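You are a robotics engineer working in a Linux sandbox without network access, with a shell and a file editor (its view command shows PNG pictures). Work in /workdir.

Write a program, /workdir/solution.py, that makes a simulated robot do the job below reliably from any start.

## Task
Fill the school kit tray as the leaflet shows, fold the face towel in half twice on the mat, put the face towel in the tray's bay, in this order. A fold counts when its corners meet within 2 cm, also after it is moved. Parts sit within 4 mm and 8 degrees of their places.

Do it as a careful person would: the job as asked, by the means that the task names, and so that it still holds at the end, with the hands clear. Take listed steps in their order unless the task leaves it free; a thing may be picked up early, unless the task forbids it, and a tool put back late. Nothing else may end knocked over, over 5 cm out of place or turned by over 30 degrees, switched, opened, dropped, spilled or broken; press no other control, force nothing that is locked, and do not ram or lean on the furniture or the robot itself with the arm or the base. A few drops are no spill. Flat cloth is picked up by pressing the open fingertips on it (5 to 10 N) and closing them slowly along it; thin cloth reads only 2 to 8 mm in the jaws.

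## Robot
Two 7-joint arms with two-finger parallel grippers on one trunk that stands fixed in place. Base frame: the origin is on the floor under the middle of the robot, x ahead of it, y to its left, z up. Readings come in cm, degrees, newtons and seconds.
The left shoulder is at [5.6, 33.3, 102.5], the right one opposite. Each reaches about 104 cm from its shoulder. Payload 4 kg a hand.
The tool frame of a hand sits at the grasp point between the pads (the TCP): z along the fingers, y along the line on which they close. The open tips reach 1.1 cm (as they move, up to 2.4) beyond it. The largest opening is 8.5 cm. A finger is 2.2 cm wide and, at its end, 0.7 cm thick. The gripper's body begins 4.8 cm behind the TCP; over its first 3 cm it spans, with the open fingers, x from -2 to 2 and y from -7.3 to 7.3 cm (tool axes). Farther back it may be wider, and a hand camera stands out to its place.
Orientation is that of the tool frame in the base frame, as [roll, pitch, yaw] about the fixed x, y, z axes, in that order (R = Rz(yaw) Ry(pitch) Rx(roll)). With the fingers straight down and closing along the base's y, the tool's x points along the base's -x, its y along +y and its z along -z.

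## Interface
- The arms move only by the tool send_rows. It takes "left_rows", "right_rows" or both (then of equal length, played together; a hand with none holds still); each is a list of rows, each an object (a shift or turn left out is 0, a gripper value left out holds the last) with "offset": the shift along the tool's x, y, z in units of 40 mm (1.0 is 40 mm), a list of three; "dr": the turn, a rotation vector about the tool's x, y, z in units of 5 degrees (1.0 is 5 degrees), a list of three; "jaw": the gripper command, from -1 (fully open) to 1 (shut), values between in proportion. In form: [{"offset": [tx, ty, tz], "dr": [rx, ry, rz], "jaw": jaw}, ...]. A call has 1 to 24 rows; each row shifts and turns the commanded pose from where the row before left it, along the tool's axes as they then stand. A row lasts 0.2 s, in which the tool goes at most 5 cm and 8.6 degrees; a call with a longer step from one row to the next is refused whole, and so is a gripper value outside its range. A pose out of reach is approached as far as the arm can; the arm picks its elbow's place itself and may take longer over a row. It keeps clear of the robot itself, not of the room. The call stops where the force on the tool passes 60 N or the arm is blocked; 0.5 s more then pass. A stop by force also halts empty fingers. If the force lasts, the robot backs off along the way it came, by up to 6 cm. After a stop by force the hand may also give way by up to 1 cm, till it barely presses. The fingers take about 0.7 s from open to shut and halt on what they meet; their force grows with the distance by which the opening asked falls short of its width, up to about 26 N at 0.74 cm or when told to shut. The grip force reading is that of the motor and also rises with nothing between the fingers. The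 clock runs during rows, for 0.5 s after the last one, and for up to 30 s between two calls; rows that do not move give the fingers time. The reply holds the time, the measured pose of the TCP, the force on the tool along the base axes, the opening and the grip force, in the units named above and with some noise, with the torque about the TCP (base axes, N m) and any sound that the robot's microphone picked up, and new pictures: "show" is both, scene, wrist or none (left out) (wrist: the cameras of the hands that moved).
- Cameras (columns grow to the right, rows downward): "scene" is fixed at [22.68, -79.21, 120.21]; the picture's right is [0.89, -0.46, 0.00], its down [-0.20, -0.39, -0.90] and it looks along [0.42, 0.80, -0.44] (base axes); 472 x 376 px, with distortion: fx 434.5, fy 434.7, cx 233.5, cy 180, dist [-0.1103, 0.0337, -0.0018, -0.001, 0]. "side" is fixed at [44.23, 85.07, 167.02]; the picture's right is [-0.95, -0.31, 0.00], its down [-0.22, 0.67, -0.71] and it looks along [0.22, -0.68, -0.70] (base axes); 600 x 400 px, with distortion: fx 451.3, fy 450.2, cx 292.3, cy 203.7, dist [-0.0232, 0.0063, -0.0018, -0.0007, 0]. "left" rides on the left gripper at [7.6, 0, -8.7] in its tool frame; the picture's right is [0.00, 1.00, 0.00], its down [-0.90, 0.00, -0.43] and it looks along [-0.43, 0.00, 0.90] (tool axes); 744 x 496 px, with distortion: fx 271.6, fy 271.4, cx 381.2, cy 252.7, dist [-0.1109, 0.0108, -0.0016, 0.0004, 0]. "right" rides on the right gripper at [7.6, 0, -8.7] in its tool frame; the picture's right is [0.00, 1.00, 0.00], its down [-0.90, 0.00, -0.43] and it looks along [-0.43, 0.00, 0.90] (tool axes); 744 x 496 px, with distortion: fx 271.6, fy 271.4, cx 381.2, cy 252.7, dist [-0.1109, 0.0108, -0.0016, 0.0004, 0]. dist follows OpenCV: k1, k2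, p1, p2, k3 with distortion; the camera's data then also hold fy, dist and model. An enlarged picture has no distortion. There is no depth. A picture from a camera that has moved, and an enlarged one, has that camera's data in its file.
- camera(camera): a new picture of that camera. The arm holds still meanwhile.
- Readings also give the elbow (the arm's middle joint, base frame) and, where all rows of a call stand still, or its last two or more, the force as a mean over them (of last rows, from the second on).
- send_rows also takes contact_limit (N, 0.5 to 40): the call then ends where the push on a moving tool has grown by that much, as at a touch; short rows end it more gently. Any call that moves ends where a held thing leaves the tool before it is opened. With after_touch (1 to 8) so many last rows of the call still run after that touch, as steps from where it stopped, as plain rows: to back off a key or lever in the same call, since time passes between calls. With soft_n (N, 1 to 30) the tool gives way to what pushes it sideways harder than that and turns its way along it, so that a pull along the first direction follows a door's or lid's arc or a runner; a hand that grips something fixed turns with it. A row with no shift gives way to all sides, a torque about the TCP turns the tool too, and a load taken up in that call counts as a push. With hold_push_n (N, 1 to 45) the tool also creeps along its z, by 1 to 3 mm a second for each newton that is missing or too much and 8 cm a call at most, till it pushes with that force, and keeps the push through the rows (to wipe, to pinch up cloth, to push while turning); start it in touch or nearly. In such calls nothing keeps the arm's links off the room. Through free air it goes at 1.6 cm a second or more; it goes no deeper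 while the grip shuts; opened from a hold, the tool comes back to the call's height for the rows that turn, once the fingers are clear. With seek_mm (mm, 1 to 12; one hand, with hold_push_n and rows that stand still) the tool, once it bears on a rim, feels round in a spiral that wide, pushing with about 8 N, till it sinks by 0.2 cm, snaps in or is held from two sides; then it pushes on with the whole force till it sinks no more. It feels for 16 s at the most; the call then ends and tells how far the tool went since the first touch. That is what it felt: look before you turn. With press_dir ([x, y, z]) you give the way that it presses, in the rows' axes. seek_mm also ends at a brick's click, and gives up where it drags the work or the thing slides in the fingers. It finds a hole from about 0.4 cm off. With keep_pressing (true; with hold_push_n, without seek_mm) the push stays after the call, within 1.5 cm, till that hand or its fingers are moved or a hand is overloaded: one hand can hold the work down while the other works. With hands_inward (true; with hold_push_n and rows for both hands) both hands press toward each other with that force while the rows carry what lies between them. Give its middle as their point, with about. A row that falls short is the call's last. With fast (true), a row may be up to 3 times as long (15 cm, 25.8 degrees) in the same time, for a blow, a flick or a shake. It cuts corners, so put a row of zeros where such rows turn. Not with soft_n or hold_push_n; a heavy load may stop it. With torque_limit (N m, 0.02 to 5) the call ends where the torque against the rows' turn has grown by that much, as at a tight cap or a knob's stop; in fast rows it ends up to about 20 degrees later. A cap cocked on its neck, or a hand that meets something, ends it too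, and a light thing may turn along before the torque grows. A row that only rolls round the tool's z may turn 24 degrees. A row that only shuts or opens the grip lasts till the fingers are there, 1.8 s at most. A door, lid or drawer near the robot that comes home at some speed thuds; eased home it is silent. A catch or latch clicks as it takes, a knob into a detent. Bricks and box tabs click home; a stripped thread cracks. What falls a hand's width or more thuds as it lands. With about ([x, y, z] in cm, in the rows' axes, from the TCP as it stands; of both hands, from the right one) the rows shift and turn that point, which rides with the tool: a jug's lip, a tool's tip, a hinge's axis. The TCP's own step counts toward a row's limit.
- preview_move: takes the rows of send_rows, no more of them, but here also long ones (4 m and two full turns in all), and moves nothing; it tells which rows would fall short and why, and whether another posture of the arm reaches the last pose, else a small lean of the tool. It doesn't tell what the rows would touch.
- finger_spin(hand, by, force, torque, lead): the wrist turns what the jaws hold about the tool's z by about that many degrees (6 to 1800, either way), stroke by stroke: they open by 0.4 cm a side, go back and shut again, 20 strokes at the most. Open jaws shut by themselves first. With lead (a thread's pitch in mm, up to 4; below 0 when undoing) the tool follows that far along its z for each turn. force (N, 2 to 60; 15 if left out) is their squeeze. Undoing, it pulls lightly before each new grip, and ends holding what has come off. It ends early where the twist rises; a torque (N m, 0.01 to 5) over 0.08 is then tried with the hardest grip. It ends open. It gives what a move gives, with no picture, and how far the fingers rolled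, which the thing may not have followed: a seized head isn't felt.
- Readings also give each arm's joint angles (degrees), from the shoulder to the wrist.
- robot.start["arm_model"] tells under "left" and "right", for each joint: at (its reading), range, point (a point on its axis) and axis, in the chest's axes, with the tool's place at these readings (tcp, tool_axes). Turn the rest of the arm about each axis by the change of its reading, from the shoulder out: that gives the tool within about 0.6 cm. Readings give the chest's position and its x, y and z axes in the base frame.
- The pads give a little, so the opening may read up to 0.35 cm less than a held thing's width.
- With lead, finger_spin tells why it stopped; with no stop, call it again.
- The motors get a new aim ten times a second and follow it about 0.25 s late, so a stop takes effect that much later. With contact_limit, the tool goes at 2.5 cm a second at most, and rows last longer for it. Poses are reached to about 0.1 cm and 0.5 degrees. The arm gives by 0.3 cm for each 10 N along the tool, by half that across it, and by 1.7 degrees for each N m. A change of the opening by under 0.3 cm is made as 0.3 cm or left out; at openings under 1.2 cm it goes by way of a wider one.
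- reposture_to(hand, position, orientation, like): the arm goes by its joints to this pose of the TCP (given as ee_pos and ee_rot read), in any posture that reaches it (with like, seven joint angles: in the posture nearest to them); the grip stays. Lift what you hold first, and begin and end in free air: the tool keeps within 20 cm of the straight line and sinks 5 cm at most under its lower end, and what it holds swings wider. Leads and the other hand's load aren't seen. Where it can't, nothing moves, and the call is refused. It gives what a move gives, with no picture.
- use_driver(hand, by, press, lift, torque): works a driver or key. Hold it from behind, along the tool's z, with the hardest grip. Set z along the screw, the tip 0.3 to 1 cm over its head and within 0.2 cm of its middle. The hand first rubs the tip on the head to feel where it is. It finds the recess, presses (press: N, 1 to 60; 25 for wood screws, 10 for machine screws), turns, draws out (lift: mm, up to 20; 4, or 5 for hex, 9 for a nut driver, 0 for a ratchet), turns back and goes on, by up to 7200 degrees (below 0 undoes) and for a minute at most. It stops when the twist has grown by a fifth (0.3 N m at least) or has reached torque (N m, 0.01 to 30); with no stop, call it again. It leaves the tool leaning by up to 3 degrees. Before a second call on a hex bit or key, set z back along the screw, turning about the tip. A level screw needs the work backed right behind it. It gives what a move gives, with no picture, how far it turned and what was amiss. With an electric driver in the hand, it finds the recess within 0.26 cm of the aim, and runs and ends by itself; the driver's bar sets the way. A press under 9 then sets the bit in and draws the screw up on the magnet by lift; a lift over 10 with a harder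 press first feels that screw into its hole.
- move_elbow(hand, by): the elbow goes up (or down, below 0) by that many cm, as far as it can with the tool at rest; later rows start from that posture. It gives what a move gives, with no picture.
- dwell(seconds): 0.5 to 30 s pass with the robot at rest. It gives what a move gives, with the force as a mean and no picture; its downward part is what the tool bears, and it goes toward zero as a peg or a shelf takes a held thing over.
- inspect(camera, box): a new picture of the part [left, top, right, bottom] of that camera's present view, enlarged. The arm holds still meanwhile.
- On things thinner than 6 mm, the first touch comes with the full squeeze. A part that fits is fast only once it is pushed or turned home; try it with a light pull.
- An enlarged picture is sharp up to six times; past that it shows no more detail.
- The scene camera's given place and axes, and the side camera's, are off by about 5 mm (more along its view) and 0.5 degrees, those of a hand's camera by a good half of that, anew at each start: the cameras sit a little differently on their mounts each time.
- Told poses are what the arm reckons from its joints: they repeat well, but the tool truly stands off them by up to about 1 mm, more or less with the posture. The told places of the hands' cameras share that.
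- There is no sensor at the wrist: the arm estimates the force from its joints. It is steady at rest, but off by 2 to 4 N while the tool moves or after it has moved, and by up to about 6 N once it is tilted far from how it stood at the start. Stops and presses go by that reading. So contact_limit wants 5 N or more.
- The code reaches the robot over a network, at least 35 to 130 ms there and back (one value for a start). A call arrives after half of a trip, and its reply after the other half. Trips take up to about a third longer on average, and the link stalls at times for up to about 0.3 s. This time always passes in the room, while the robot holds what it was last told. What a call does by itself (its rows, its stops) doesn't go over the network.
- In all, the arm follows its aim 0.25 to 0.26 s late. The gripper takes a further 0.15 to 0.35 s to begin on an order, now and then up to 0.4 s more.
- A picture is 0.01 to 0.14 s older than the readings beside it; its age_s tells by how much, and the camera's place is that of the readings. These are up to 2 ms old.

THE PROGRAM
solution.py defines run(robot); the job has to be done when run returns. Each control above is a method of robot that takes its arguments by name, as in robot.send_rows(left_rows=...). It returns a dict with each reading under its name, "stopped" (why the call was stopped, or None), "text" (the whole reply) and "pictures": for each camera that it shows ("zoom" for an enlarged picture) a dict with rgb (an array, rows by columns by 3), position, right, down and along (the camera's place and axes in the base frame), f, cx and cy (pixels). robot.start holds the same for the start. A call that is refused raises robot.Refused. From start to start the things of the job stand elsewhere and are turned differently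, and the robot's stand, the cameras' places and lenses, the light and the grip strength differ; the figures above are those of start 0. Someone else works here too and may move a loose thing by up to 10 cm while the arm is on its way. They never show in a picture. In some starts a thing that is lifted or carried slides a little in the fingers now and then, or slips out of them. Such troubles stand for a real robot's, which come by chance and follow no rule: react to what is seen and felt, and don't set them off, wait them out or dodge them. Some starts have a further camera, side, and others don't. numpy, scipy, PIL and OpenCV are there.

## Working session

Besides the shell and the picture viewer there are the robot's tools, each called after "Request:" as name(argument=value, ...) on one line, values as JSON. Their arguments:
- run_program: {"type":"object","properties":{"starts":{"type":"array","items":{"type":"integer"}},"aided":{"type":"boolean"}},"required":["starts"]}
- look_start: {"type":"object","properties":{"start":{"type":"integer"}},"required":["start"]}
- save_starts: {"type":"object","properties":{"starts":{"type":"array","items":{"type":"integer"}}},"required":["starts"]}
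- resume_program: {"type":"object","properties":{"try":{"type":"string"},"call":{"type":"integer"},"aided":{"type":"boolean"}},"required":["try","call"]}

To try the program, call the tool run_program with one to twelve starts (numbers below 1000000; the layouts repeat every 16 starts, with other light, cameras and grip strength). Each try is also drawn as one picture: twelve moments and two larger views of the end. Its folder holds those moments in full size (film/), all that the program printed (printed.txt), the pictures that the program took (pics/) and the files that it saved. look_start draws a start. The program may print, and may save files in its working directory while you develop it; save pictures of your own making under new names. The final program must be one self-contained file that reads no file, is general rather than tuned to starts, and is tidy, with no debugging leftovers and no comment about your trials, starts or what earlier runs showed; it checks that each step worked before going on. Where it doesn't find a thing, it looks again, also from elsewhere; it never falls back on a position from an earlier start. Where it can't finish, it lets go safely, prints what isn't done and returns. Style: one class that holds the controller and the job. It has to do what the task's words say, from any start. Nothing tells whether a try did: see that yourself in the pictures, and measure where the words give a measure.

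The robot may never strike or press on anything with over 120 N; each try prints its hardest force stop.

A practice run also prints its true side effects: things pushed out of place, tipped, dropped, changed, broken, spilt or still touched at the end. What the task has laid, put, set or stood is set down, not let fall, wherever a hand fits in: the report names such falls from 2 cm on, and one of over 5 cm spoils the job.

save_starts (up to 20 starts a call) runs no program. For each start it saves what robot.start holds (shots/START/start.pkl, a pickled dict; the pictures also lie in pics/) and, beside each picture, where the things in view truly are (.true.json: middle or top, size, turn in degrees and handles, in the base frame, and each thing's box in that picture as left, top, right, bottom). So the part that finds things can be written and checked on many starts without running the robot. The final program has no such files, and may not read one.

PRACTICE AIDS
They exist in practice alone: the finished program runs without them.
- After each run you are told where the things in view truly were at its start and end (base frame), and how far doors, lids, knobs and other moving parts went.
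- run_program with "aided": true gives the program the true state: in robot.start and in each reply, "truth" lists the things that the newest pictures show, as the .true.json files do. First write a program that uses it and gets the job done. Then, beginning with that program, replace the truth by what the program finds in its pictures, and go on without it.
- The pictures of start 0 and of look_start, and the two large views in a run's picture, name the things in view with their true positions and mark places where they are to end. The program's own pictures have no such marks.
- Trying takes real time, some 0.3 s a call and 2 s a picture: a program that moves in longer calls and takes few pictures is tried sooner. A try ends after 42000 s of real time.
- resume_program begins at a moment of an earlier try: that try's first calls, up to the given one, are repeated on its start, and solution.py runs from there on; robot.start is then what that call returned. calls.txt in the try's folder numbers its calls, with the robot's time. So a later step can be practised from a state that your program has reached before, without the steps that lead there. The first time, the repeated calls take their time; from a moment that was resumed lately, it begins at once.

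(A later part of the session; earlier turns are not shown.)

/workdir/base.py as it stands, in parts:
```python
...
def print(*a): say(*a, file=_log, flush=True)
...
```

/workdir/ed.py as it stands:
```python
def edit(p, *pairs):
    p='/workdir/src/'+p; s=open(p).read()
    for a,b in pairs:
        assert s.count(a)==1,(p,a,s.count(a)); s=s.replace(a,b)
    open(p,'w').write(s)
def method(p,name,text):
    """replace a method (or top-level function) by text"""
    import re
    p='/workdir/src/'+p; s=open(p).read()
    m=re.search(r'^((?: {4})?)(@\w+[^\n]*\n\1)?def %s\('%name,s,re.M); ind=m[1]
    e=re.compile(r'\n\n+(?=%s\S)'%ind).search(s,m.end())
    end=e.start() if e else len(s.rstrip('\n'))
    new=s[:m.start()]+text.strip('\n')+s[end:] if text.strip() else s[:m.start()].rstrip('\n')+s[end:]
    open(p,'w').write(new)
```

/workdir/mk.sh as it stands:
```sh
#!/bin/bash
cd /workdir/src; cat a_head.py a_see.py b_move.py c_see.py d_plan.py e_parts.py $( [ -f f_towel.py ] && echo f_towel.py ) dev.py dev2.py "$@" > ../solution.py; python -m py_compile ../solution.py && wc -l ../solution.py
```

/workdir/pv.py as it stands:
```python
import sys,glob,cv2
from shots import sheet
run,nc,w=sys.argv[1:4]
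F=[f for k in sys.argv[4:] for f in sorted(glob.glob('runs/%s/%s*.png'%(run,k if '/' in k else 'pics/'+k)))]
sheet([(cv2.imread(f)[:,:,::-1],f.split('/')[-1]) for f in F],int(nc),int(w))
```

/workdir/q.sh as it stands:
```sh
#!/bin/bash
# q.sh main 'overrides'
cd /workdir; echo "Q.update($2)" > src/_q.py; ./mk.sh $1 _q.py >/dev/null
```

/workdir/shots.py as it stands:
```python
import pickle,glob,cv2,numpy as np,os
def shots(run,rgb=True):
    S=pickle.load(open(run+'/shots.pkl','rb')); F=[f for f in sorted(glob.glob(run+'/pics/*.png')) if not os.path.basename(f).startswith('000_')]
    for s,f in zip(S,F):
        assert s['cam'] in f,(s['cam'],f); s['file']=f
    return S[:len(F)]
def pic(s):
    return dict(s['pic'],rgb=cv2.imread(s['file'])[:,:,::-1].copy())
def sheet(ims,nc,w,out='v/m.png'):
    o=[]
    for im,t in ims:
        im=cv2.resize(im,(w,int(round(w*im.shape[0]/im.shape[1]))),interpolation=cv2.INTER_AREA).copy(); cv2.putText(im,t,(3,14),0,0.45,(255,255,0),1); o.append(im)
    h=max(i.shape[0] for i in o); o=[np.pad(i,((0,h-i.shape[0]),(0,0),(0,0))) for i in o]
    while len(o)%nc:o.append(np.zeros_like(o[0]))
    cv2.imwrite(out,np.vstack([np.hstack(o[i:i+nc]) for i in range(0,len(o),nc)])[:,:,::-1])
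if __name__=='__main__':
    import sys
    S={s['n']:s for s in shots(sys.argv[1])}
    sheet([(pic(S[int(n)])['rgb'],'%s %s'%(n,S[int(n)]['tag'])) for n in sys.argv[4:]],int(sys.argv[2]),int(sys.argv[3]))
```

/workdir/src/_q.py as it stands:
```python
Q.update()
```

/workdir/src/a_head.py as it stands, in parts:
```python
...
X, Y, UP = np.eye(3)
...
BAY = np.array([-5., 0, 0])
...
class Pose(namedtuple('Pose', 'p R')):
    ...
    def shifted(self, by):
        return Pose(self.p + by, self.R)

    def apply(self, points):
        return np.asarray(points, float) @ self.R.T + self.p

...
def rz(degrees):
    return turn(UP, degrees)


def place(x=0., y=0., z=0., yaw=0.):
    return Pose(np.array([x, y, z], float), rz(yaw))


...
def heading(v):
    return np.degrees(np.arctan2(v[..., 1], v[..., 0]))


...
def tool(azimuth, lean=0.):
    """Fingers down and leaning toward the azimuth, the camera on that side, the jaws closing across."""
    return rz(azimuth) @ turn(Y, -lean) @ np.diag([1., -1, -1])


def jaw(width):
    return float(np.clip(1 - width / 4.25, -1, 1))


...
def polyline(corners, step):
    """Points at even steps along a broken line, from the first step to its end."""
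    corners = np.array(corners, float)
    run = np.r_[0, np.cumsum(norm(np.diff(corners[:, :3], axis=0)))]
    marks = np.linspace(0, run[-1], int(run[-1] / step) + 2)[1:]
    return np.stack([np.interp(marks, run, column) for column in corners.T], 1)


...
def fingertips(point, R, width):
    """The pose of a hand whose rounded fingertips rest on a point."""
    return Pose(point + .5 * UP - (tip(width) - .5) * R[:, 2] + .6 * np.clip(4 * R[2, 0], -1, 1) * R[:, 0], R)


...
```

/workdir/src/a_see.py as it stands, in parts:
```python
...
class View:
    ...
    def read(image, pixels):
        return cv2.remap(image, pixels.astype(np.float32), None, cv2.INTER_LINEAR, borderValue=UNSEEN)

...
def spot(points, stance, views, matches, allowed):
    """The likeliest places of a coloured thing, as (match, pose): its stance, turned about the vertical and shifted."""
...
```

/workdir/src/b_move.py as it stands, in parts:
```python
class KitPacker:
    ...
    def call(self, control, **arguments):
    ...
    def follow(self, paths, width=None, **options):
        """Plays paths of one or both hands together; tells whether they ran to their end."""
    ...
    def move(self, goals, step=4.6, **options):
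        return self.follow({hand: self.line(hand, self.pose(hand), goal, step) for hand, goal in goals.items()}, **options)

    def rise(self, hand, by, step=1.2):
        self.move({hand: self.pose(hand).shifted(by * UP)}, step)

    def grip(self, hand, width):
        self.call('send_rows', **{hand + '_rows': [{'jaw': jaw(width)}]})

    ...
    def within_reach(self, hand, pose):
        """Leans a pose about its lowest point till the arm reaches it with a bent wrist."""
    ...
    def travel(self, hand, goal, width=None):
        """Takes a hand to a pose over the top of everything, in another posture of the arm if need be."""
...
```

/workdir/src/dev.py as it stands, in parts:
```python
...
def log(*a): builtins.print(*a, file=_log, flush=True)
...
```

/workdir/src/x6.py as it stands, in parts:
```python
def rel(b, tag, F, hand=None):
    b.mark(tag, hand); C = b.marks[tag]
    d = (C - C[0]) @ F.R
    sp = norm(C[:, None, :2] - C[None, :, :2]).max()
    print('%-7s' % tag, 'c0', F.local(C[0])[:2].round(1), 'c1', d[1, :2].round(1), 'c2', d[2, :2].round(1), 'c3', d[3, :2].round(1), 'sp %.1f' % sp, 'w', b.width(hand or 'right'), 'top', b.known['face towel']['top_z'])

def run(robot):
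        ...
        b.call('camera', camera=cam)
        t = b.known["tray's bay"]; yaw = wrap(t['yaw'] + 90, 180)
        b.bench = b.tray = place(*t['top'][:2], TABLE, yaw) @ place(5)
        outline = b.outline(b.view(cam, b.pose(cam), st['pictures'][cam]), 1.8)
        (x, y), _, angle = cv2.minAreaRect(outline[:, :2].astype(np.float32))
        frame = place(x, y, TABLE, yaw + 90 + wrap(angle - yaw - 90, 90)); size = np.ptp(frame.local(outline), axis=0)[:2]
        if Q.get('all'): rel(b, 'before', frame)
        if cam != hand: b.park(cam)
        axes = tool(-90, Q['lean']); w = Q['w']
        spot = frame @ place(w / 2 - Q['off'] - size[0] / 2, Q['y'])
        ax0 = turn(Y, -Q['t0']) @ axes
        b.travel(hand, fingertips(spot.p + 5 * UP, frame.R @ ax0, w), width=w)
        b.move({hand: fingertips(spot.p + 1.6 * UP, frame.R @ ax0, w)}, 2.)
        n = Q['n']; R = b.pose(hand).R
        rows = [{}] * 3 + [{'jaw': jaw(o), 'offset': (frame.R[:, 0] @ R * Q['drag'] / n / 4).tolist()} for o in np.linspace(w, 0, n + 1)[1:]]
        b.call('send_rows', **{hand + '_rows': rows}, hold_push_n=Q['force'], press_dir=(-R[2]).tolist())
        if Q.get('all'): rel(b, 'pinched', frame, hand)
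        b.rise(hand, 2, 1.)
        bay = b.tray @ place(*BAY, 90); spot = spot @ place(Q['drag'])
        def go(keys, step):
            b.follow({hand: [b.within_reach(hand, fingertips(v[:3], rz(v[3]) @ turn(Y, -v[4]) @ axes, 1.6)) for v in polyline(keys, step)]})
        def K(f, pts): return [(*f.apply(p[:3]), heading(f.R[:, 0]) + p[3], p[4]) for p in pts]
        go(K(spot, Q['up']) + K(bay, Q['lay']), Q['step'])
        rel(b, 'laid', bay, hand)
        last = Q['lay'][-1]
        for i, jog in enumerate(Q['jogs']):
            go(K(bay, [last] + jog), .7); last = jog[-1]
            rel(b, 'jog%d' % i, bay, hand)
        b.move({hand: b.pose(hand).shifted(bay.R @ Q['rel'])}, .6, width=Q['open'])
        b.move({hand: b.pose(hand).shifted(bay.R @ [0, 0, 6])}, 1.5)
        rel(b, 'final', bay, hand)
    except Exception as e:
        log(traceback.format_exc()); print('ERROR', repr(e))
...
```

Request:
run_program(starts=[18,19,20,21,23,25,26,29], aided=true)

```text
start 18: the program ran to its end; ended at 90 s after 45 calls; force stops 0; side effects: none; picture: runs/024_start18/film.png
truly, at the start (base frame, cm): crayon box middle [32.7, 72.0, 77.7], turned 179.0 degrees; yellow squared notebook middle [51.5, 68.9, 80.6], turned -42.0 degrees; eraser middle [28.1, 68.3, 75.8], turned -66.0 degrees; pencil tube middle [36.0, 51.7, 78.0], turned -53.0 degrees; glue stick middle [25.9, 58.4, 77.2], turned -82.0 degrees; highlighter middle [30.2, 62.4, 77.5], turned -19.0 degrees; face towel middle [55.1, 44.1, 73.3], its own corners [[32.9, 43.3, 73.3], [55.1, 22.8, 73.4], [76.1, 44.7, 73.3], [53.8, 64.8, 74.0]], 100% lying open; mat top [57.4, 43.9, 73.0], turned -45.0 degrees; tray's bay top [75.4, 17.4, 73.4], turned -45.0 degrees
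truly, at the end (base frame, cm): crayon box middle [32.7, 72.0, 77.7], turned 179.0 degrees; yellow squared notebook middle [51.5, 68.9, 80.6], turned -42.0 degrees; eraser middle [28.1, 68.3, 75.8], turned -66.0 degrees; pencil tube middle [36.0, 51.7, 78.0], turned -53.0 degrees; glue stick middle [25.9, 58.4, 77.2], turned -82.0 degrees; highlighter middle [30.2, 62.4, 77.5], turned -19.0 degrees; face towel middle [61.6, 38.9, 73.7], its own corners [[45.4, 31.9, 73.3], [46.3, 32.6, 74.7], [66.7, 54.6, 74.4], [65.9, 54.3, 73.5]], 51% lying open; mat top [57.4, 43.9, 73.0], turned -45.0 degrees; tray's bay top [75.4, 17.4, 73.4], turned -45.0 degrees; kit tray middle [78.9, 20.9, 74.7], turned -45.0 degrees; notebook stand middle [51.5, 68.9, 74.6], turned -42.0 degrees; leaflet middle [81.2, 61.7, 86.3], turned -39.0 degrees
ERROR Failed('the towel is not where it was')
real 367

start 19: the program ran to its end; ended at 120 s after 68 calls; force stops 0; side effects: none; picture: runs/024_start19/film.png
truly, at the start (base frame, cm): crayon box middle [65.9, 22.9, 77.7], turned -142.0 degrees; yellow squared notebook middle [84.7, 19.8, 80.6], turned -121.0 degrees; eraser middle [76.1, 23.3, 75.8], turned -97.0 degrees; pencil tube middle [64.7, 15.3, 78.0], turned -20.0 degrees; glue stick middle [67.1, 31.4, 77.2], turned -101.0 degrees; highlighter middle [55.4, 26.0, 77.5], turned -110.0 degrees; face towel middle [72.0, -6.9, 73.3], its own corners [[58.3, 10.6, 73.3], [54.7, -19.4, 73.4], [84.8, -23.7, 73.3], [88.4, 6.3, 73.6]], 100% lying open; mat top [71.6, -4.5, 73.0], turned -90.0 degrees; tray's bay top [65.6, -36.0, 73.4], turned -90.0 degrees; kit tray middle [70.6, -36.0, 74.7], turned -90.0 degrees
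truly, at the end (base frame, cm): crayon box middle [65.9, 22.9, 77.7], turned -142.0 degrees; yellow squared notebook middle [84.7, 19.8, 80.6], turned -121.0 degrees; eraser middle [76.1, 23.3, 75.8], turned -97.0 degrees; pencil tube middle [64.7, 15.3, 78.0], turned -20.0 degrees; glue stick middle [67.1, 31.4, 77.2], turned -101.0 degrees; highlighter middle [55.4, 26.0, 77.5], turned -110.0 degrees; face towel middle [65.9, -38.3, 75.0], its own corners [[73.6, -32.3, 74.2], [74.6, -32.9, 75.1], [74.3, -34.6, 75.6], [72.2, -31.2, 73.8]], 25% lying open; mat top [71.6, -4.5, 73.0], turned -90.0 degrees; tray's bay top [65.6, -36.0, 73.4], turned -90.0 degrees; kit tray middle [70.6, -36.0, 74.7], turned -90.0 degrees; left steel cupboard door middle [70.7, -83.8, 92.0], turned to 0.0 degrees (shut 0.0, open 105.0); leaflet middle [100.4, -12.6, 86.3], turned -91.0 degrees
truly, parts that move: left steel cupboard door turns from 0 (shut) to 105 (open) degrees: 0 at the start, 0 to 0 on the way, 0 at the end
real 716

start 20: the program ran to its end; ended at 142 s after 70 calls; force stops 0; side effects: none; picture: runs/024_start20/film.png
truly, at the start (base frame, cm): crayon box middle [75.8, 25.6, 77.7], turned 145.0 degrees; yellow squared notebook middle [73.8, 36.3, 80.6], turned -117.0 degrees; eraser middle [61.7, 43.8, 75.8], turned -84.0 degrees; pencil tube middle [64.0, 33.7, 78.0], turned -138.0 degrees; glue stick middle [65.6, 40.4, 77.2], turned -79.0 degrees; highlighter middle [67.6, 47.4, 77.5], turned -79.0 degrees; face towel middle [70.9, 3.6, 73.3], its own corners [[53.2, 17.0, 73.3], [57.5, -13.0, 73.4], [87.6, -9.2, 73.3], [83.3, 20.6, 73.6]], 100% lying open; mat top [71.6, 5.5, 73.0], turned -90.0 degrees; tray's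 bay top [65.6, -26.0, 73.4], turned -90.0 degrees; tall riser middle [18.0, 90.5, 79.0], turned 0.0 degrees; kit tray middle [70.6, -26.0, 74.7], turned -90.0 degrees; purple notebook pack middle [17.5, 98.5, 83.9], turned 0.0 degrees; blue notebook pack middle [17.5, 104.5, 83.9], turned 0.0 degrees
truly, at the end (base frame, cm): crayon box middle [75.8, 25.6, 77.7], turned 145.0 degrees; yellow squared notebook middle [73.8, 36.3, 80.6], turned -117.0 degrees; eraser middle [61.7, 43.8, 75.8], turned -84.0 degrees; pencil tube middle [64.0, 33.7, 78.0], turned -138.0 degrees; glue stick middle [65.6, 40.4, 77.2], turned -79.0 degrees; highlighter middle [67.6, 47.4, 77.5], turned -79.0 degrees; face towel middle [65.2, -27.0, 74.9], its own corners [[73.4, -21.6, 74.3], [73.5, -20.9, 74.7], [73.0, -22.0, 75.8], [72.1, -20.4, 73.7]], 24% lying open; mat top [71.6, 5.5, 73.0], turned -90.0 degrees; tray's bay top [65.6, -26.0, 73.4], turned -90.0 degrees; kit tray middle [70.6, -26.0, 74.7], turned -90.0 degrees; leaflet middle [98.7, -3.0, 86.3], turned -92.0 degrees; notebook stand middle [73.8, 36.3, 74.6], turned -117.0 degrees; left steel cupboard door middle [70.7, -73.8, 92.0], turned to 0.0 degrees (shut 0.0, open 105.0)
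truly, parts that move: left steel cupboard door turns from 0 (shut) to 105 (open) degrees: 0 at the start, 0 to 0 on the way, 0 at the end
real 785

start 21: the program ran to its end; ended at 133 s after 68 calls; force stops 0; side effects: none; picture: runs/024_start21/film.png
truly, at the start (base frame, cm): crayon box middle [75.2, 49.1, 77.7], turned -162.0 degrees; yellow squared notebook middle [70.4, 36.2, 80.6], turned -109.0 degrees; eraser middle [61.9, 45.5, 75.8], turned -98.0 degrees; pencil tube middle [59.9, 54.2, 78.0], turned 66.0 degrees; glue stick middle [66.1, 44.6, 77.2], turned -92.0 degrees; highlighter middle [69.6, 49.3, 77.5], turned -86.0 degrees; face towel middle [71.3, 8.2, 73.3], its own corners [[55.7, 24.0, 73.3], [55.6, -6.3, 73.4], [86.0, -6.9, 73.3], [86.0, 23.3, 73.6]], 100% lying open; mat top [71.6, 10.5, 73.0], turned -90.0 degrees; tray's bay top [65.6, -21.0, 73.4], turned -90.0 degrees; notebook stand middle [70.4, 36.2, 74.6], turned -109.0 degrees
truly, at the end (base frame, cm): crayon box middle [75.2, 49.1, 77.7], turned -162.0 degrees; yellow squared notebook middle [70.4, 36.2, 80.6], turned -109.0 degrees; eraser middle [61.9, 45.5, 75.8], turned -98.0 degrees; pencil tube middle [59.9, 54.2, 78.0], turned 66.0 degrees; glue stick middle [66.1, 44.6, 77.2], turned -92.0 degrees; highlighter middle [69.6, 49.3, 77.5], turned -86.0 degrees; face towel middle [65.2, -22.3, 75.2], its own corners [[72.9, -16.6, 74.3], [71.6, -15.1, 74.8], [72.0, -16.5, 75.6], [72.9, -17.3, 73.8]], 24% lying open; mat top [71.6, 10.5, 73.0], turned -90.0 degrees; tray's bay top [65.6, -21.0, 73.4], turned -90.0 degrees; kit tray middle [70.6, -21.0, 74.7], turned -90.0 degrees; notebook stand middle [70.4, 36.2, 74.6], turned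 -109.0 degrees; left steel cupboard door middle [70.7, -68.8, 92.0], turned to 0.0 degrees (shut 0.0, open 105.0)
truly, parts that move: left steel cupboard door turns from 0 (shut) to 105 (open) degrees: 0 at the start, 0 to 0 on the way, 0 at the end
real 835

start 23: the program ran to its end; ended at 88 s after 48 calls; force stops 0; side effects: none; picture: runs/024_start23/film.png
truly, at the start (base frame, cm): crayon box middle [37.3, 51.1, 77.7], turned 96.0 degrees; yellow squared notebook middle [45.6, 67.7, 80.6], turned -8.0 degrees; eraser middle [30.1, 75.1, 75.8], turned -47.0 degrees; pencil tube middle [32.7, 61.6, 78.0], turned -121.0 degrees; glue stick middle [24.0, 54.2, 77.2], turned -35.0 degrees; highlighter middle [25.8, 71.3, 77.5], turned -47.0 degrees; face towel middle [58.3, 41.8, 73.3], its own corners [[36.3, 39.0, 73.3], [60.3, 20.6, 73.4], [79.2, 44.4, 73.3], [55.2, 62.7, 73.6]], 100% lying open; mat top [57.4, 43.9, 73.0], turned -45.0 degrees; tray's bay top [75.4, 17.4, 73.4], turned -45.0 degrees; notebook stand middle [45.6, 67.7, 74.6], turned -8.0 degrees
truly, at the end (base frame, cm): crayon box middle [37.3, 51.1, 77.7], turned 96.0 degrees; yellow squared notebook middle [45.6, 67.7, 80.6], turned -8.0 degrees; eraser middle [30.1, 75.1, 75.8], turned -47.0 degrees; pencil tube middle [32.7, 61.6, 78.0], turned -121.0 degrees; glue stick middle [24.0, 54.2, 77.2], turned -35.0 degrees; highlighter middle [25.8, 71.3, 77.5], turned -47.0 degrees; face towel middle [62.4, 39.1, 73.7], its own corners [[47.4, 30.0, 73.3], [48.4, 31.2, 74.8], [65.7, 55.5, 74.5], [64.8, 55.0, 73.6]], 52% lying open; mat top [57.4, 43.9, 73.0], turned -45.0 degrees; tray's bay top [75.4, 17.4, 73.4], turned -45.0 degrees; kit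 tray middle [78.9, 20.9, 74.7], turned -45.0 degrees; leaflet middle [78.9, 60.8, 86.3], turned -46.0 degrees; notebook stand middle [45.6, 67.7, 74.6], turned -8.0 degrees
[unwind] ERROR Failed('the towel is not where it was')
real 308

start 25: the program ran to its end; ended at 91 s after 46 calls; force stops 0; side effects: none; picture: runs/024_start25/film.png
truly, at the start (base frame, cm): crayon box middle [29.1, 71.6, 77.7], turned -64.0 degrees; yellow squared notebook middle [47.2, 74.9, 80.6], turned -84.0 degrees; eraser middle [25.5, 65.9, 75.8], turned -77.0 degrees; pencil tube middle [42.6, 63.5, 78.0], turned 87.0 degrees; glue stick middle [34.9, 58.6, 77.2], turned -74.0 degrees; highlighter middle [22.2, 62.5, 77.5], turned -50.0 degrees; face towel middle [60.6, 45.9, 73.3], its own corners [[38.5, 44.1, 73.3], [61.5, 24.6, 73.4], [81.6, 47.3, 73.3], [58.6, 66.9, 73.6]], 100% lying open; mat top [57.4, 43.9, 73.0], turned -45.0 degrees; tray's bay top [75.4, 17.4, 73.4], turned -45.0 degrees; notebook stand middle [47.2, 74.9, 74.6], turned -84.0 degrees
truly, at the end (base frame, cm): crayon box middle [29.1, 71.6, 77.7], turned -64.0 degrees; yellow squared notebook middle [47.2, 74.9, 80.6], turned -84.0 degrees; eraser middle [25.5, 65.9, 75.8], turned -77.0 degrees; pencil tube middle [42.6, 63.5, 78.0], turned 87.0 degrees; glue stick middle [34.9, 58.6, 77.2], turned -74.0 degrees; highlighter middle [22.2, 62.5, 77.5], turned -50.0 degrees; face towel middle [63.4, 40.6, 73.7], its own corners [[47.5, 32.9, 73.3], [48.8, 34.0, 74.7], [68.4, 56.5, 74.4], [66.9, 56.3, 73.6]], 52% lying open; mat top [57.4, 43.9, 73.0], turned -45.0 degrees; tray's bay top [75.4, 17.4, 73.4], turned -45.0 degrees; kit tray middle [78.9, 20.9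, 74.7], turned -45.0 degrees; leaflet middle [83.9, 60.9, 86.3], turned -47.0 degrees
ERROR Failed('the towel is not where it was')
real 313

start 26: the program ran to its end; ended at 139 s after 70 calls; force stops 0; side effects: none; picture: runs/024_start26/film.png
truly, at the start (base frame, cm): crayon box middle [61.7, 32.2, 77.7], turned -85.0 degrees; yellow squared notebook middle [77.4, 20.4, 80.6], turned -113.0 degrees; eraser middle [71.9, 36.0, 75.8], turned -119.0 degrees; pencil tube middle [66.2, 23.7, 78.0], turned -22.0 degrees; glue stick middle [55.7, 17.4, 77.2], turned -90.0 degrees; highlighter middle [67.0, 36.2, 77.5], turned -79.0 degrees; face towel middle [70.7, -7.5, 73.3], its own corners [[56.2, 9.3, 73.3], [54.0, -20.9, 73.4], [84.3, -23.6, 73.3], [86.4, 6.5, 73.6]], 100% lying open; mat top [71.6, -4.5, 73.0], turned -90.0 degrees; tray's bay top [65.6, -36.0, 73.4], turned -90.0 degrees; tall riser middle [18.0, 80.5, 79.0], turned 0.0 degrees; purple notebook pack middle [17.5, 88.5, 83.9], turned 0.0 degrees; blue notebook pack middle [17.5, 94.5, 83.9], turned 0.0 degrees
truly, at the end (base frame, cm): crayon box middle [61.7, 32.2, 77.7], turned -85.0 degrees; yellow squared notebook middle [77.4, 20.4, 80.6], turned -113.0 degrees; eraser middle [71.9, 36.0, 75.8], turned -119.0 degrees; pencil tube middle [66.2, 23.7, 78.0], turned -22.0 degrees; glue stick middle [55.7, 17.4, 77.2], turned -90.0 degrees; highlighter middle [67.0, 36.2, 77.5], turned -79.0 degrees; face towel middle [65.0, -37.0, 74.9], its own corners [[73.1, -30.8, 74.3], [72.6, -30.7, 74.9], [72.7, -32.1, 75.6], [71.9, -30.0, 73.8]], 25% lying open; mat top [71.6, -4.5, 73.0], turned -90.0 degrees; tray's bay top [65.6, -36.0, 73.4], turned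 -90.0 degrees; kit tray middle [70.6, -36.0, 74.7], turned -90.0 degrees; tall riser middle [18.0, 80.5, 79.0], turned 0.0 degrees; left steel cupboard door middle [70.7, -83.8, 92.0], turned to 0.0 degrees (shut 0.0, open 105.0)
truly, parts that move: left steel cupboard door turns from 0 (shut) to 105 (open) degrees: 0 at the start, 0 to 0 on the way, 0 at the end
real 761

start 29: the program ran to its end; ended at 122 s after 68 calls; force stops 0; side effects: none; picture: runs/024_start29/film.png
truly, at the start (base frame, cm): crayon box middle [59.8, 51.5, 77.7], turned 126.0 degrees; yellow squared notebook middle [75.4, 35.7, 80.6], turned -59.0 degrees; eraser middle [64.2, 35.3, 75.8], turned -108.0 degrees; pencil tube middle [76.8, 47.1, 78.0], turned -54.0 degrees; glue stick middle [61.4, 27.9, 77.2], turned -107.0 degrees; highlighter middle [70.8, 48.4, 77.5], turned -125.0 degrees; face towel middle [69.4, 4.6, 73.3], its own corners [[53.5, 20.1, 73.3], [54.0, -10.1, 73.4], [84.3, -10.3, 73.3], [83.9, 19.9, 73.6]], 100% lying open; mat top [71.6, 5.5, 73.0], turned -90.0 degrees; tray's bay top [65.6, -26.0, 73.4], turned -90.0 degrees; tall riser middle [18.0, 90.5, 79.0], turned 0.0 degrees; purple notebook pack middle [17.5, 98.5, 83.9], turned 0.0 degrees; blue notebook pack middle [17.5, 104.5, 83.9], turned 0.0 degrees
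truly, at the end (base frame, cm): crayon box middle [59.8, 51.5, 77.7], turned 126.0 degrees; yellow squared notebook middle [75.4, 35.7, 80.6], turned -59.0 degrees; eraser middle [64.2, 35.3, 75.8], turned -108.0 degrees; pencil tube middle [76.8, 47.1, 78.0], turned -54.0 degrees; glue stick middle [61.4, 27.9, 77.2], turned -107.0 degrees; highlighter middle [70.8, 48.4, 77.5], turned -125.0 degrees; face towel middle [65.3, -27.4, 74.9], its own corners [[73.4, -22.2, 74.1], [74.0, -21.7, 74.8], [73.8, -23.6, 75.5], [72.0, -20.7, 73.9]], 25% lying open; mat top [71.6, 5.5, 73.0], turned -90.0 degrees; tray's bay top [65.6, -26.0, 73.4], turned -90.0 degrees; kit tray middle [70.6, -26.0, 74.7], turned -90.0 degrees; left steel cupboard door middle [70.7, -73.8, 92.0], turned to 0.0 degrees (shut 0.0, open 105.0); notebook stand middle [75.4, 35.7, 74.6], turned -59.0 degrees
truly, parts that move: left steel cupboard door turns from 0 (shut) to 105 (open) degrees: 0 at the start, 0 to 0 on the way, 0 at the end
real 718
```

```bash
cd /workdir; python tstat.py 024
```

```text
 18 L2   | f1 0-3[-0.8 -0.4] 1-2[-1.1 -0.2] .Failed: the towel is not where it was
 19 L3   | f1 0-3[ 0.8 -0.2] 1-2[ 1.2  0.7] | 1.8[-0.5  1.2][-1.5  0.2][-0.8  0.2] 1.5 | nal[-0.6  1.0][-2.3  0.7][ 1.1 -1.4] 4.0
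 20 L4   | f1 0-3[ 0.6 -0.0] 1-2[ 1.4  0.3] | 1.8[ 0.4  0.4][-0.8 -0.5][-0.7 -0.0] 1.5 | nal[ 0.7  0.1][-0.4 -0.4][ 1.2 -1.3] 1.8
 21 L5   | f1 0-3[ 1.1 -0.4] 1-2[-1.2  0.3] | 1.8[-0.7 -0.9][ 0.6 -0.7][-1.1  0.4] 2.0 | nal[ 0.1 -0.9][ 1.5 -1.3][-0.7  0.0] 2.6
 23 L7   | f1 0-3[ 0.9 -0.5] 1-2[ 1.6 -0.1] .Failed: the towel is not where it was
 25 L9   | f1 0-3[ 1.1 -1.0] 1-2[ 1.7 -0.3] .Failed: the towel is not where it was
 26 L10  | f1 0-3[ 1.1 -0.8] 1-2[ 1.1  0.2] | 1.8[ 0.5 -0.3][-0.8 -0.8][-1.2  0.7] 2.0 | nal[ 0.1 -0.5][-1.3 -0.4][ 0.8 -1.2] 2.2
 29 L13  | f1 0-3[ 0.8 -0.2] 1-2[ 1.1 -0.9] | 1.8[ 0.6  0.3][-0.8  0.0][-0.8  0.2] 1.4 | nal[ 0.5  0.6][-1.4  0.4][ 1.5 -1.4] 3.4
```

```bash
cd /workdir; for s in 19 20 26 29; do grep -E -B4 -A2 "TOWEL pinched" runs/024_start$s/log.txt | grep -E "send|TOWEL" | cut -c1-125;  grep -E "TOWEL seen1.8" runs/024_start$s/log.txt | cut -c1-110; done; echo; grep send runs/022_start19/log.txt | head -5 | cut -c1-125; for s in 18 23 25; do grep -B3 Traceback runs/024_start$s/log.txt | cut -c1-150;  grep -E "CORNER" runs/024_start$s/log.txt | tail -1 | cut -c1-150; done; grep -B8 -A8 "== unwind" runs/024_start23/log.txt | grep -v err| cut -c1-220
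```

```text
59 t106 send 1 R [66.25 -3.75 76.21] F [-0.3, 0.5, 0.9] w 8.47 0.3 q [25, 60, -8, 64, 16, 50, -43] 
60 t110 send 7 R [66.47 -3.21 76.67] F [-1.1, 2.1, 11.6] w 1.59 37.5 q [25, 60, -8, 64, 16, 49, -42] 
TOWEL pinched [[73.2, 5.0, 73.8], [74.4, 4.5, 74.9], [73.3, 3.6, 75.2], [73.3, 4.2, 73.3]] 78.3 0.19 spread 1.4
62 t111 send 3 R [66.29 -3.65 77.64] F [0.7, 0.2, 0.5] w 1.57 32.4 q [25, 59, -8, 64, 16, 51, -42] 
TOWEL seen1.8 [[73.5, 7.5, 73.9], [74.7, 6.9, 75.0], [73.6, 6.0, 75.3], [73.6, 6.7, 73.3]] 76.5 0.28 spread 1.
61 t124 send 1 R [66.43  3.66 76.38] F [0.5, 0.1, -0.7] w 8.4 0.1 q [26, 65, -18, 53, 24, 56, -36] 
62 t130 send 7 R [66.49  4.08 76.44] F [-2.5, 0.8, 10.7] w 1.45 39.6 q [26, 65, -18, 52, 24, 56, -36] 
TOWEL pinched [[71.5, 13.7, 73.9], [71.7, 14.1, 74.3], [71.0, 12.9, 75.3], [71.6, 13.1, 73.3]] 77.8 0.2 spread 1.4
64 t131 send 3 R [66.39  3.69 77.52] F [1.5, 0.0, -0.1] w 1.36 37.1 q [26, 64, -17, 52, 24, 57, -36] 
TOWEL seen1.8 [[71.0, 16.0, 73.9], [71.3, 16.4, 74.3], [70.6, 15.1, 75.3], [71.1, 15.3, 73.3]] 76.5 0.28 sprea
61 t124 send 1 R [65.7  -3.09 76.48] F [-2.4, 0.0, -0.3] w 8.4 0.1 q [26, 59, -6, 65, 14, 48, -39] 
62 t128 send 7 R [65.85 -2.69 76.41] F [-0.9, 2.6, 11.4] w 1.89 24.4 q [26, 59, -6, 66, 13, 47, -39] 
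TOWEL pinched [[72.3, 6.0, 73.8], [71.8, 6.5, 74.4], [71.3, 5.3, 75.2], [73.1, 4.9, 73.4]] 78.0 0.2 spread 2.1
64 t129 send 3 R [65.62 -3.19 77.39] F [-2.3, 0.7, -0.5] w 1.73 20.4 q [26, 58, -6, 65, 13, 49, -39] 
TOWEL seen1.8 [[72.6, 7.9, 73.9], [72.3, 8.4, 74.4], [71.8, 7.1, 75.3], [73.3, 6.7, 73.4]] 76.9 0.28 spread 2.
59 t106 send 1 R [65.63  5.54 76.31] F [-1.8, 1.2, -1.2] w 8.44 0.1 q [29, 66, -16, 50, 24, 58, -43] 
60 t110 send 7 R [65.76  5.94 76.51] F [-2.8, 2.9, 10.7] w 1.51 42.0 q [29, 66, -16, 51, 24, 57, -43] 
TOWEL pinched [[71.7, 14.5, 73.8], [71.9, 15.1, 74.5], [71.6, 13.7, 75.3], [71.9, 13.7, 73.4]] 78.6 0.2 spread 1.4
62 t112 send 3 R [65.55  5.57 77.59] F [-0.8, 1.4, -0.2] w 1.45 41.1 q [29, 65, -16, 51, 23, 59, -43] 
TOWEL seen1.8 [[71.2, 17.4, 73.8], [71.5, 18.0, 74.5], [71.3, 16.6, 75.4], [71.5, 16.6, 73.4]] 76.5 0.28 sprea

2 t110 send 14 R [66.25 -3.29 79.13] F [-2.0, -0.6, -0.4] w 8.53 0.1 q [28, 57, -2, 63, 10, 52, -40] 
3 t111 send 2 R [66.13 -3.34 75.83] F [-1.8, 0.7, 1.1] w 8.53 0.3 q [28, 60, -2, 64, 10, 49, -41] 
4 t116 send 7 R [66.38 -2.92 76.58] F [0.4, 2.8, 11.3] w 1.68 30.4 q [28, 59, -2, 63, 10, 49, -41] 
6 t117 send 3 R [66.1  -3.3  77.68] F [0.3, 0.7, -1.2] w 1.59 28.4 q [28, 58, -2, 63, 10, 51, -41] 
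7 t122 send 24 R [ 65.61 -35.45  80.91] F [0.3, 1.4, 0.0] w 1.57 27.5 q [-7, 46, -8, 84, 9, 40, -4] 
      err [-0.1  -0.02 -0.11] [0.34 0.1  0.08]
45 picture left corner
   CORNER left -1 1.0 vs expected [-2.72  0.53  0.  ] vs truth (0, array([-2.44,  0.46])) (1, array([-3.56,  0.66]))
Traceback (most recent call last):
46 t86 send 18 L [54.85 28.12 85.13] F [-1.4, 0.9, 0.2] w 4.52 0.1 q [3, 30, 7, 113, -36, 26, 68] 
      err [-0.09  0.05 -0.11] [ 0.08 -0.05 -0.05]
48 picture left corner
Traceback (most recent call last):
46 picture left corner
   CORNER left -1 1.0 vs expected [-3.11  0.43  0.  ] vs truth (0, array([-2.82,  0.46]))
Traceback (most recent call last):
36 t65 send 1 R [51.4  30.16 76.86] F [2.2, -0.2, 0.6] w 3.03 0.1 q [56, 67, 5, 48, -6, 45, 1] 
37 t67 send 4 L [68.33 52.7  81.95] F [-1.4, 0.9, 2.2] w 3.03 0.0 q [10, 55, 42, 78, -30, 42, -20] 
37 t67 send 4 R [51.4  30.19 81.87] F [1.0, 0.6, 0.3] w 3.03 0.1 q [56, 63, 5, 46, -5, 51, 1] 
== see towel real 265
38 t68 send 24 R [51.46 30.22 86.15] F [2.2, 0.4, -0.4] w 3.03 0.0 q [56, 61, 5, 43, -5, 56, 1]  right hand out of reach, approached as far as the arm can: row 2 (row 2: the arm would meet the other arm; short by 1.4 cm 
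== unwind real 268
39 t68 send 3 R [51.43 30.22 86.08] F [1.6, 0.2, -0.2] w 3.03 0.1 q [56, 61, 5, 43, -5, 56, 1]  right hand out of reach, approached as far as the arm can: row 1 (row 1: the arm would meet the other arm; short by 4.3 cm a
40 t72 send 16 R [ 46.16 -36.53 106.58] F [-0.1, 1.3, -0.6] w 3.03 0.1 q [16, 13, 27, 89, -6, 80, 6] 
41 t75 repo 0 R [ 45.89 -36.49 106.45] F [0.7, 0.1, 0.3] w 3.03 0.1 q [-5, 13, 0, 88, 0, 79, 0] 
42 t77 send 9 R [ 43.   -51.97  99.98] F [2.3, -0.8, 0.8] w 3.03 0.1 q [-25, 11, 7, 104, -8, 57, 36] 
43 t81 send 15 L [51.43 28.2  97.9 ] F [-0.1, 1.2, 0.9] w 8.53 0.0 q [73, 29, 72, 109, -8, 43, -48] 
```

```bash
cd /workdir; python - <<'EOF'
from shots import *
ims=[]
for r,tags in (('024_start19',('pinched','laid')),('024_start29',('pinched','laid')),('024_start25',('corner',)),('024_start23',('corner',))):
    S=shots('runs/'+r)
    for t in tags:
        s=[s for s in S if s['tag']==t][-1]; ims.append((pic(s)['rgb'],r[-2:]+' '+t))
sheet(ims,3,560)
EOF
grep -A6 "TOWEL pinched" runs/024_start19/log.txt | grep send | cut -c1-125; grep send runs/022_start19/log.txt | sed -n 6p | cut -c1-125
```

```text
62 t111 send 3 R [66.29 -3.65 77.64] F [0.7, 0.2, 0.5] w 1.57 32.4 q [25, 59, -8, 64, 16, 51, -42] 
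63 t116 send 24 R [ 65.9  -36.07  81.1 ] F [-0.4, 0.7, 0.1] w 1.51 31.1 q [-12, 47, -14, 83, 16, 41, -8] 
64 t118 send 3 R [ 65.89 -39.25  77.83] F [-0.6, 1.9, 3.4] w 1.51 31.7 q [-15, 51, -14, 83, 16, 38, -5] 
8 t123 send 3 R [ 65.73 -38.5   77.45] F [-0.1, 1.9, 3.7] w 1.57 26.7 q [-11, 50, -9, 84, 9, 36, -1] 
```

View /workdir/v/m.png

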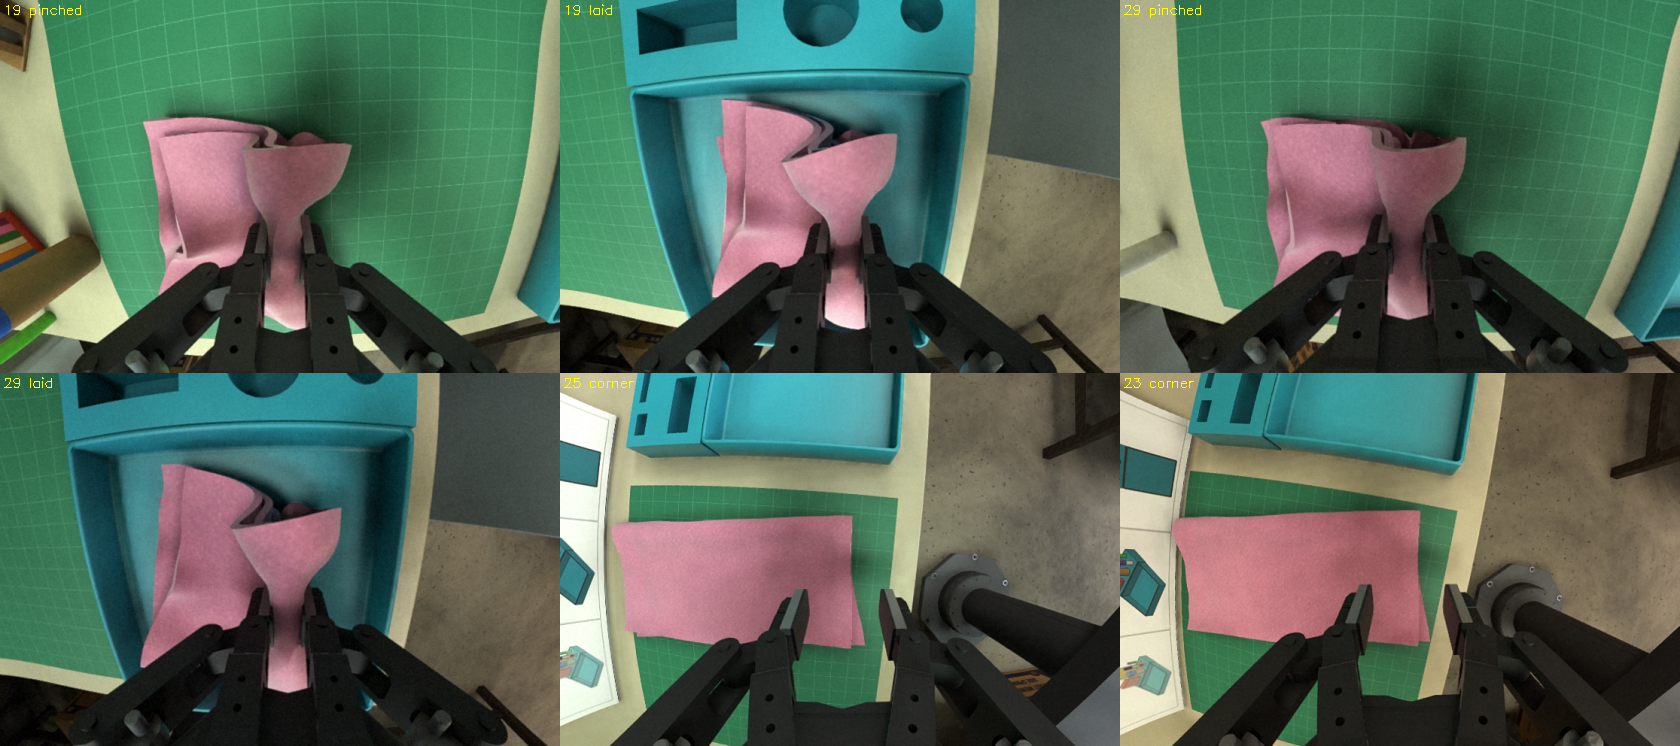

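```bash
cd /workdir; python - <<'EOF'
s=open('src/x6.py').read()
head=s[:s.index("        axes = tool(-90")]
open('src/x8.py','w').write(head+'''        spot = frame @ place(-size[0] / 2, size[1] / 2, 0, -45) @ place(Q['s'], Q['y'])
        R = spot.R @ tool(0, Q['lean'])
        b.travel(hand, fingertips(spot.p + 5 * UP, R, 8.5), width=8.5)
        b.move({hand: fingertips(spot.p + Q['z0'] * UP, R, 8.5)}, 1.)
        rows = []
        for w in np.linspace(8.5, 1.5, Q['n'] + 1)[1:]:
            pose = fingertips(spot.p + Q['z0'] * UP, R, w); some = b.rows(hand, [pose]); b.aim[hand] = pose
            some[0]['jaw'] = jaw(w); rows += some
        b.call('send_rows', **{hand + '_rows': rows + [{'jaw': 1}, {}]})
        rel(b, 'pinched', frame, hand)
        b.rise(hand, 2, 1.)
        side = b.tray @ place(*BAY, 90); bay = b.tray @ place(*BAY, 45)
        def go(keys, step):
            b.follow({hand: [b.within_reach(hand, fingertips(v[:3], rz(v[3]) @ tool(0, v[4]), 2.5)) for v in polyline(keys, step)]})
        def K(f, pts): return [(*f.apply(p[:3]), heading(f.R[:, 0]) + p[3], p[4]) for p in pts]
        go(K(spot, Q['up']) + K(bay, Q['over']), Q['step'])
        if Q.get('all'): rel(b, 'hung', side, hand)
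        go(K(bay, Q['over'][-1:] + Q['lay']), Q['step2'])
        rel(b, 'laid', side, hand)
        b.grip(hand, Q['open'])
        b.move({hand: b.pose(hand).shifted(bay.R @ [-1, 0, 6])}, 1.5)
        rel(b, 'final', side, hand)
    except Exception as e:
        log(traceback.format_exc()); print('ERROR', repr(e))
Q = dict(lean=20, s=3.2, y=0, z0=.1, n=8, step=2.2, step2=1.5,
         up=[(0, 0, 2, 0, 20), (1, 0, 10, 0, 20), (6, 0, 19, 0, 15), (8, 0, 24, 0, 15)], over=[(4, 0, 24, 0, 15)],
         lay=[(4, 0, 19, 0, 15), (0, 0, 13, 0, 20), (-5, 0, 6, 0, 20), (-7.5, 0, 2, 0, 20), (-8, 0, 1, 0, 20)], open=5.2)
''')
EOF
./q.sh x8.py "all=1"
```

```text
(no output)
```

Request:
resume_program(try="019_start19", call=55, aided=true)

```text
start 19: the program ran to its end; ended at 128 s after 16 calls; force stops 0; side effects: none; picture: runs/025_start19/film.png
truly, at the start (base frame, cm): crayon box middle [65.9, 22.9, 77.7], turned -142.0 degrees; yellow squared notebook middle [84.7, 19.8, 80.6], turned -121.0 degrees; eraser middle [76.1, 23.3, 75.8], turned -97.0 degrees; pencil tube middle [64.7, 15.3, 78.0], turned -20.0 degrees; glue stick middle [67.1, 31.4, 77.2], turned -101.0 degrees; highlighter middle [55.4, 26.0, 77.5], turned -110.0 degrees; face towel middle [72.0, -6.9, 73.3], its own corners [[58.3, 10.6, 73.3], [54.7, -19.4, 73.4], [84.8, -23.7, 73.3], [88.4, 6.3, 73.6]], 100% lying open; mat top [71.6, -4.5, 73.0], turned -90.0 degrees; tray's bay top [65.6, -36.0, 73.4], turned -90.0 degrees; kit tray middle [70.6, -36.0, 74.7], turned -90.0 degrees
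truly, at the end (base frame, cm): crayon box middle [65.9, 22.9, 77.7], turned -142.0 degrees; yellow squared notebook middle [84.7, 19.8, 80.6], turned -121.0 degrees; eraser middle [76.1, 23.3, 75.8], turned -97.0 degrees; pencil tube middle [64.7, 15.3, 78.0], turned -20.0 degrees; glue stick middle [67.1, 31.4, 77.2], turned -101.0 degrees; highlighter middle [55.4, 26.0, 77.5], turned -110.0 degrees; face towel middle [64.7, -36.5, 75.5], its own corners [[70.8, -28.4, 74.3], [71.4, -28.9, 75.0], [72.0, -30.8, 75.3], [70.2, -29.5, 73.7]], 21% lying open; mat top [71.6, -4.5, 73.0], turned -90.0 degrees; tray's bay top [65.6, -36.0, 73.4], turned -90.0 degrees; kit tray middle [70.6, -36.0, 74.7], turned -90.0 degrees; tall riser middle [18.0, 80.5, 79.0], turned 0.0 degrees; left steel cupboard door middle [70.7, -83.8, 92.0], turned to 0.0 degrees (shut 0.0, open 105.0)
truly, parts that move: left steel cupboard door turns from 0 (shut) to 105 (open) degrees: 0 at the start, 0 to 0 on the way, 0 at the end
before  c0 [ 7.3 -7. ] c1 [ 0.1 -0.7] c2 [-1.1 -0. ] c3 [-0.4  0.2] sp 1.4 w 8.53 top 76.5
pinched c0 [ 7.  -6.6] c1 [-0.4 -0.7] c2 [-2.  -0.3] c3 [-0.5  0. ] sp 2.0 w 1.28 top 77.5
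hung    c0 [10.8 -8.2] c1 [ 0.5 -1.1] c2 [ 0.6 -2.4] c3 [-0.8  0.6] sp 3.3 w 1.25 top 100.8
laid    c0 [ 7.6 -5.2] c1 [-0.5 -0.6] c2 [-2.4 -1.2] c3 [-1.1  0.6] sp 2.7 w 1.25 top 78.7
final   c0 [ 7.6 -5.2] c1 [-0.5 -0.6] c2 [-2.4 -1.2] c3 [-1.1  0.6] sp 2.7 w 5.25 top 78.7
```

```bash
cd /workdir; d=$(ls runs | tail -1); grep send runs/$d/log.txt | cut -c1-90; python pv.py $d 4 450 08 09 1
```

```text
2 t107 send 14 R [60.18 -3.74 79.33] F [0.5, 0.1, -0.5] w 8.53 0.5 q [13, 48, -22, 92, 30,
3 t109 send 6 R [60.2  -3.82 74.42] F [0.9, 0.1, 2.7] w 8.53 0.7 q [15, 53, -18, 93, 32, 1
4 t113 send 10 R [59.91 -4.1  75.7 ] F [-1.4, -0.3, 3.7] w 1.28 34.2 q [14, 52, -20, 93, 3
6 t114 send 3 R [59.89 -4.11 77.52] F [0.3, 0.4, -0.8] w 1.28 35.3 q [13, 50, -22, 92, 30,
7 t120 send 24 R [ 67.98 -26.61  99.37] F [0.2, 0.8, 0.1] w 1.25 34.5 q [-17, 42, -37, 64,
8 t121 send 3 R [ 68.45 -32.99  99.38] F [0.3, 0.2, 1.1] w 1.25 33.7 q [-23, 43, -38, 62, 
10 t125 send 18 R [ 59.88 -41.75  76.48] F [1.9, 1.8, 1.7] w 1.25 34.4 q [-41, 54, -36, 96
12 t127 send 1 R [ 59.84 -41.72  76.49] F [1.3, 0.3, -0.1] w 5.25 0.1 q [-41, 54, -36, 96,
13 t128 send 5 R [ 59.14 -42.51  82.5 ] F [-0.4, -0.1, -1.1] w 5.25 0.2 q [-44, 48, -40, 9
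```

View /workdir/v/m.png

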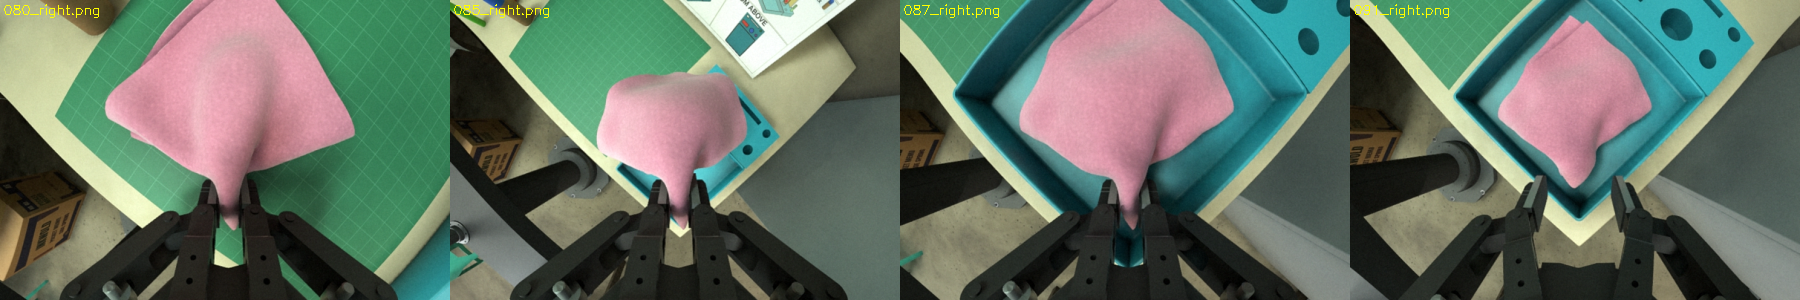

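```bash
cd /workdir; python - <<'EOF'
from ed import *
edit('x8.py',("        b.grip(hand, Q['open'])\n","""        last = Q['lay'][-1]
        for i, jog in enumerate(Q['jogs']):
            go(K(bay, [last] + jog), .7); last = jog[-1]
            rel(b, 'jog%d' % i, side, hand)
        b.grip(hand, Q['open'])
"""),("        rel(b, 'final', side, hand)\n","""        rel(b, 'final', side, hand)
        for x, y in Q['pats']:
            b.move({hand: fingertips(bay.apply([x, y, 7]), bay.R @ tool(0, 20), 3)}, width=3)
            b.move({hand: fingertips(bay.apply([x, y, 2.3]), bay.R @ tool(0, 20), 3)}, 1.2)
            b.rise(hand, 5, 2.5)
            rel(b, 'pat', side, hand)
"""),("open=5.2)","open=5.2, jogs=[], pats=[])"))
EOF
./q.sh x8.py "s=2.6, up=[(0,0,2,0,20),(1,0,10,0,20),(3,0,16,0,15)], over=[(2,0,16,0,15)], lay=[(-2,0,9,0,20),(-5.5,0,3,0,20),(-6.5,0,1.2,0,20)], jogs=[[(-4,0,1.2,0,20)],[(-2.5,0,1.2,0,20)]], pats=[(2,0)], open=7"
```

```text
(no output)
```

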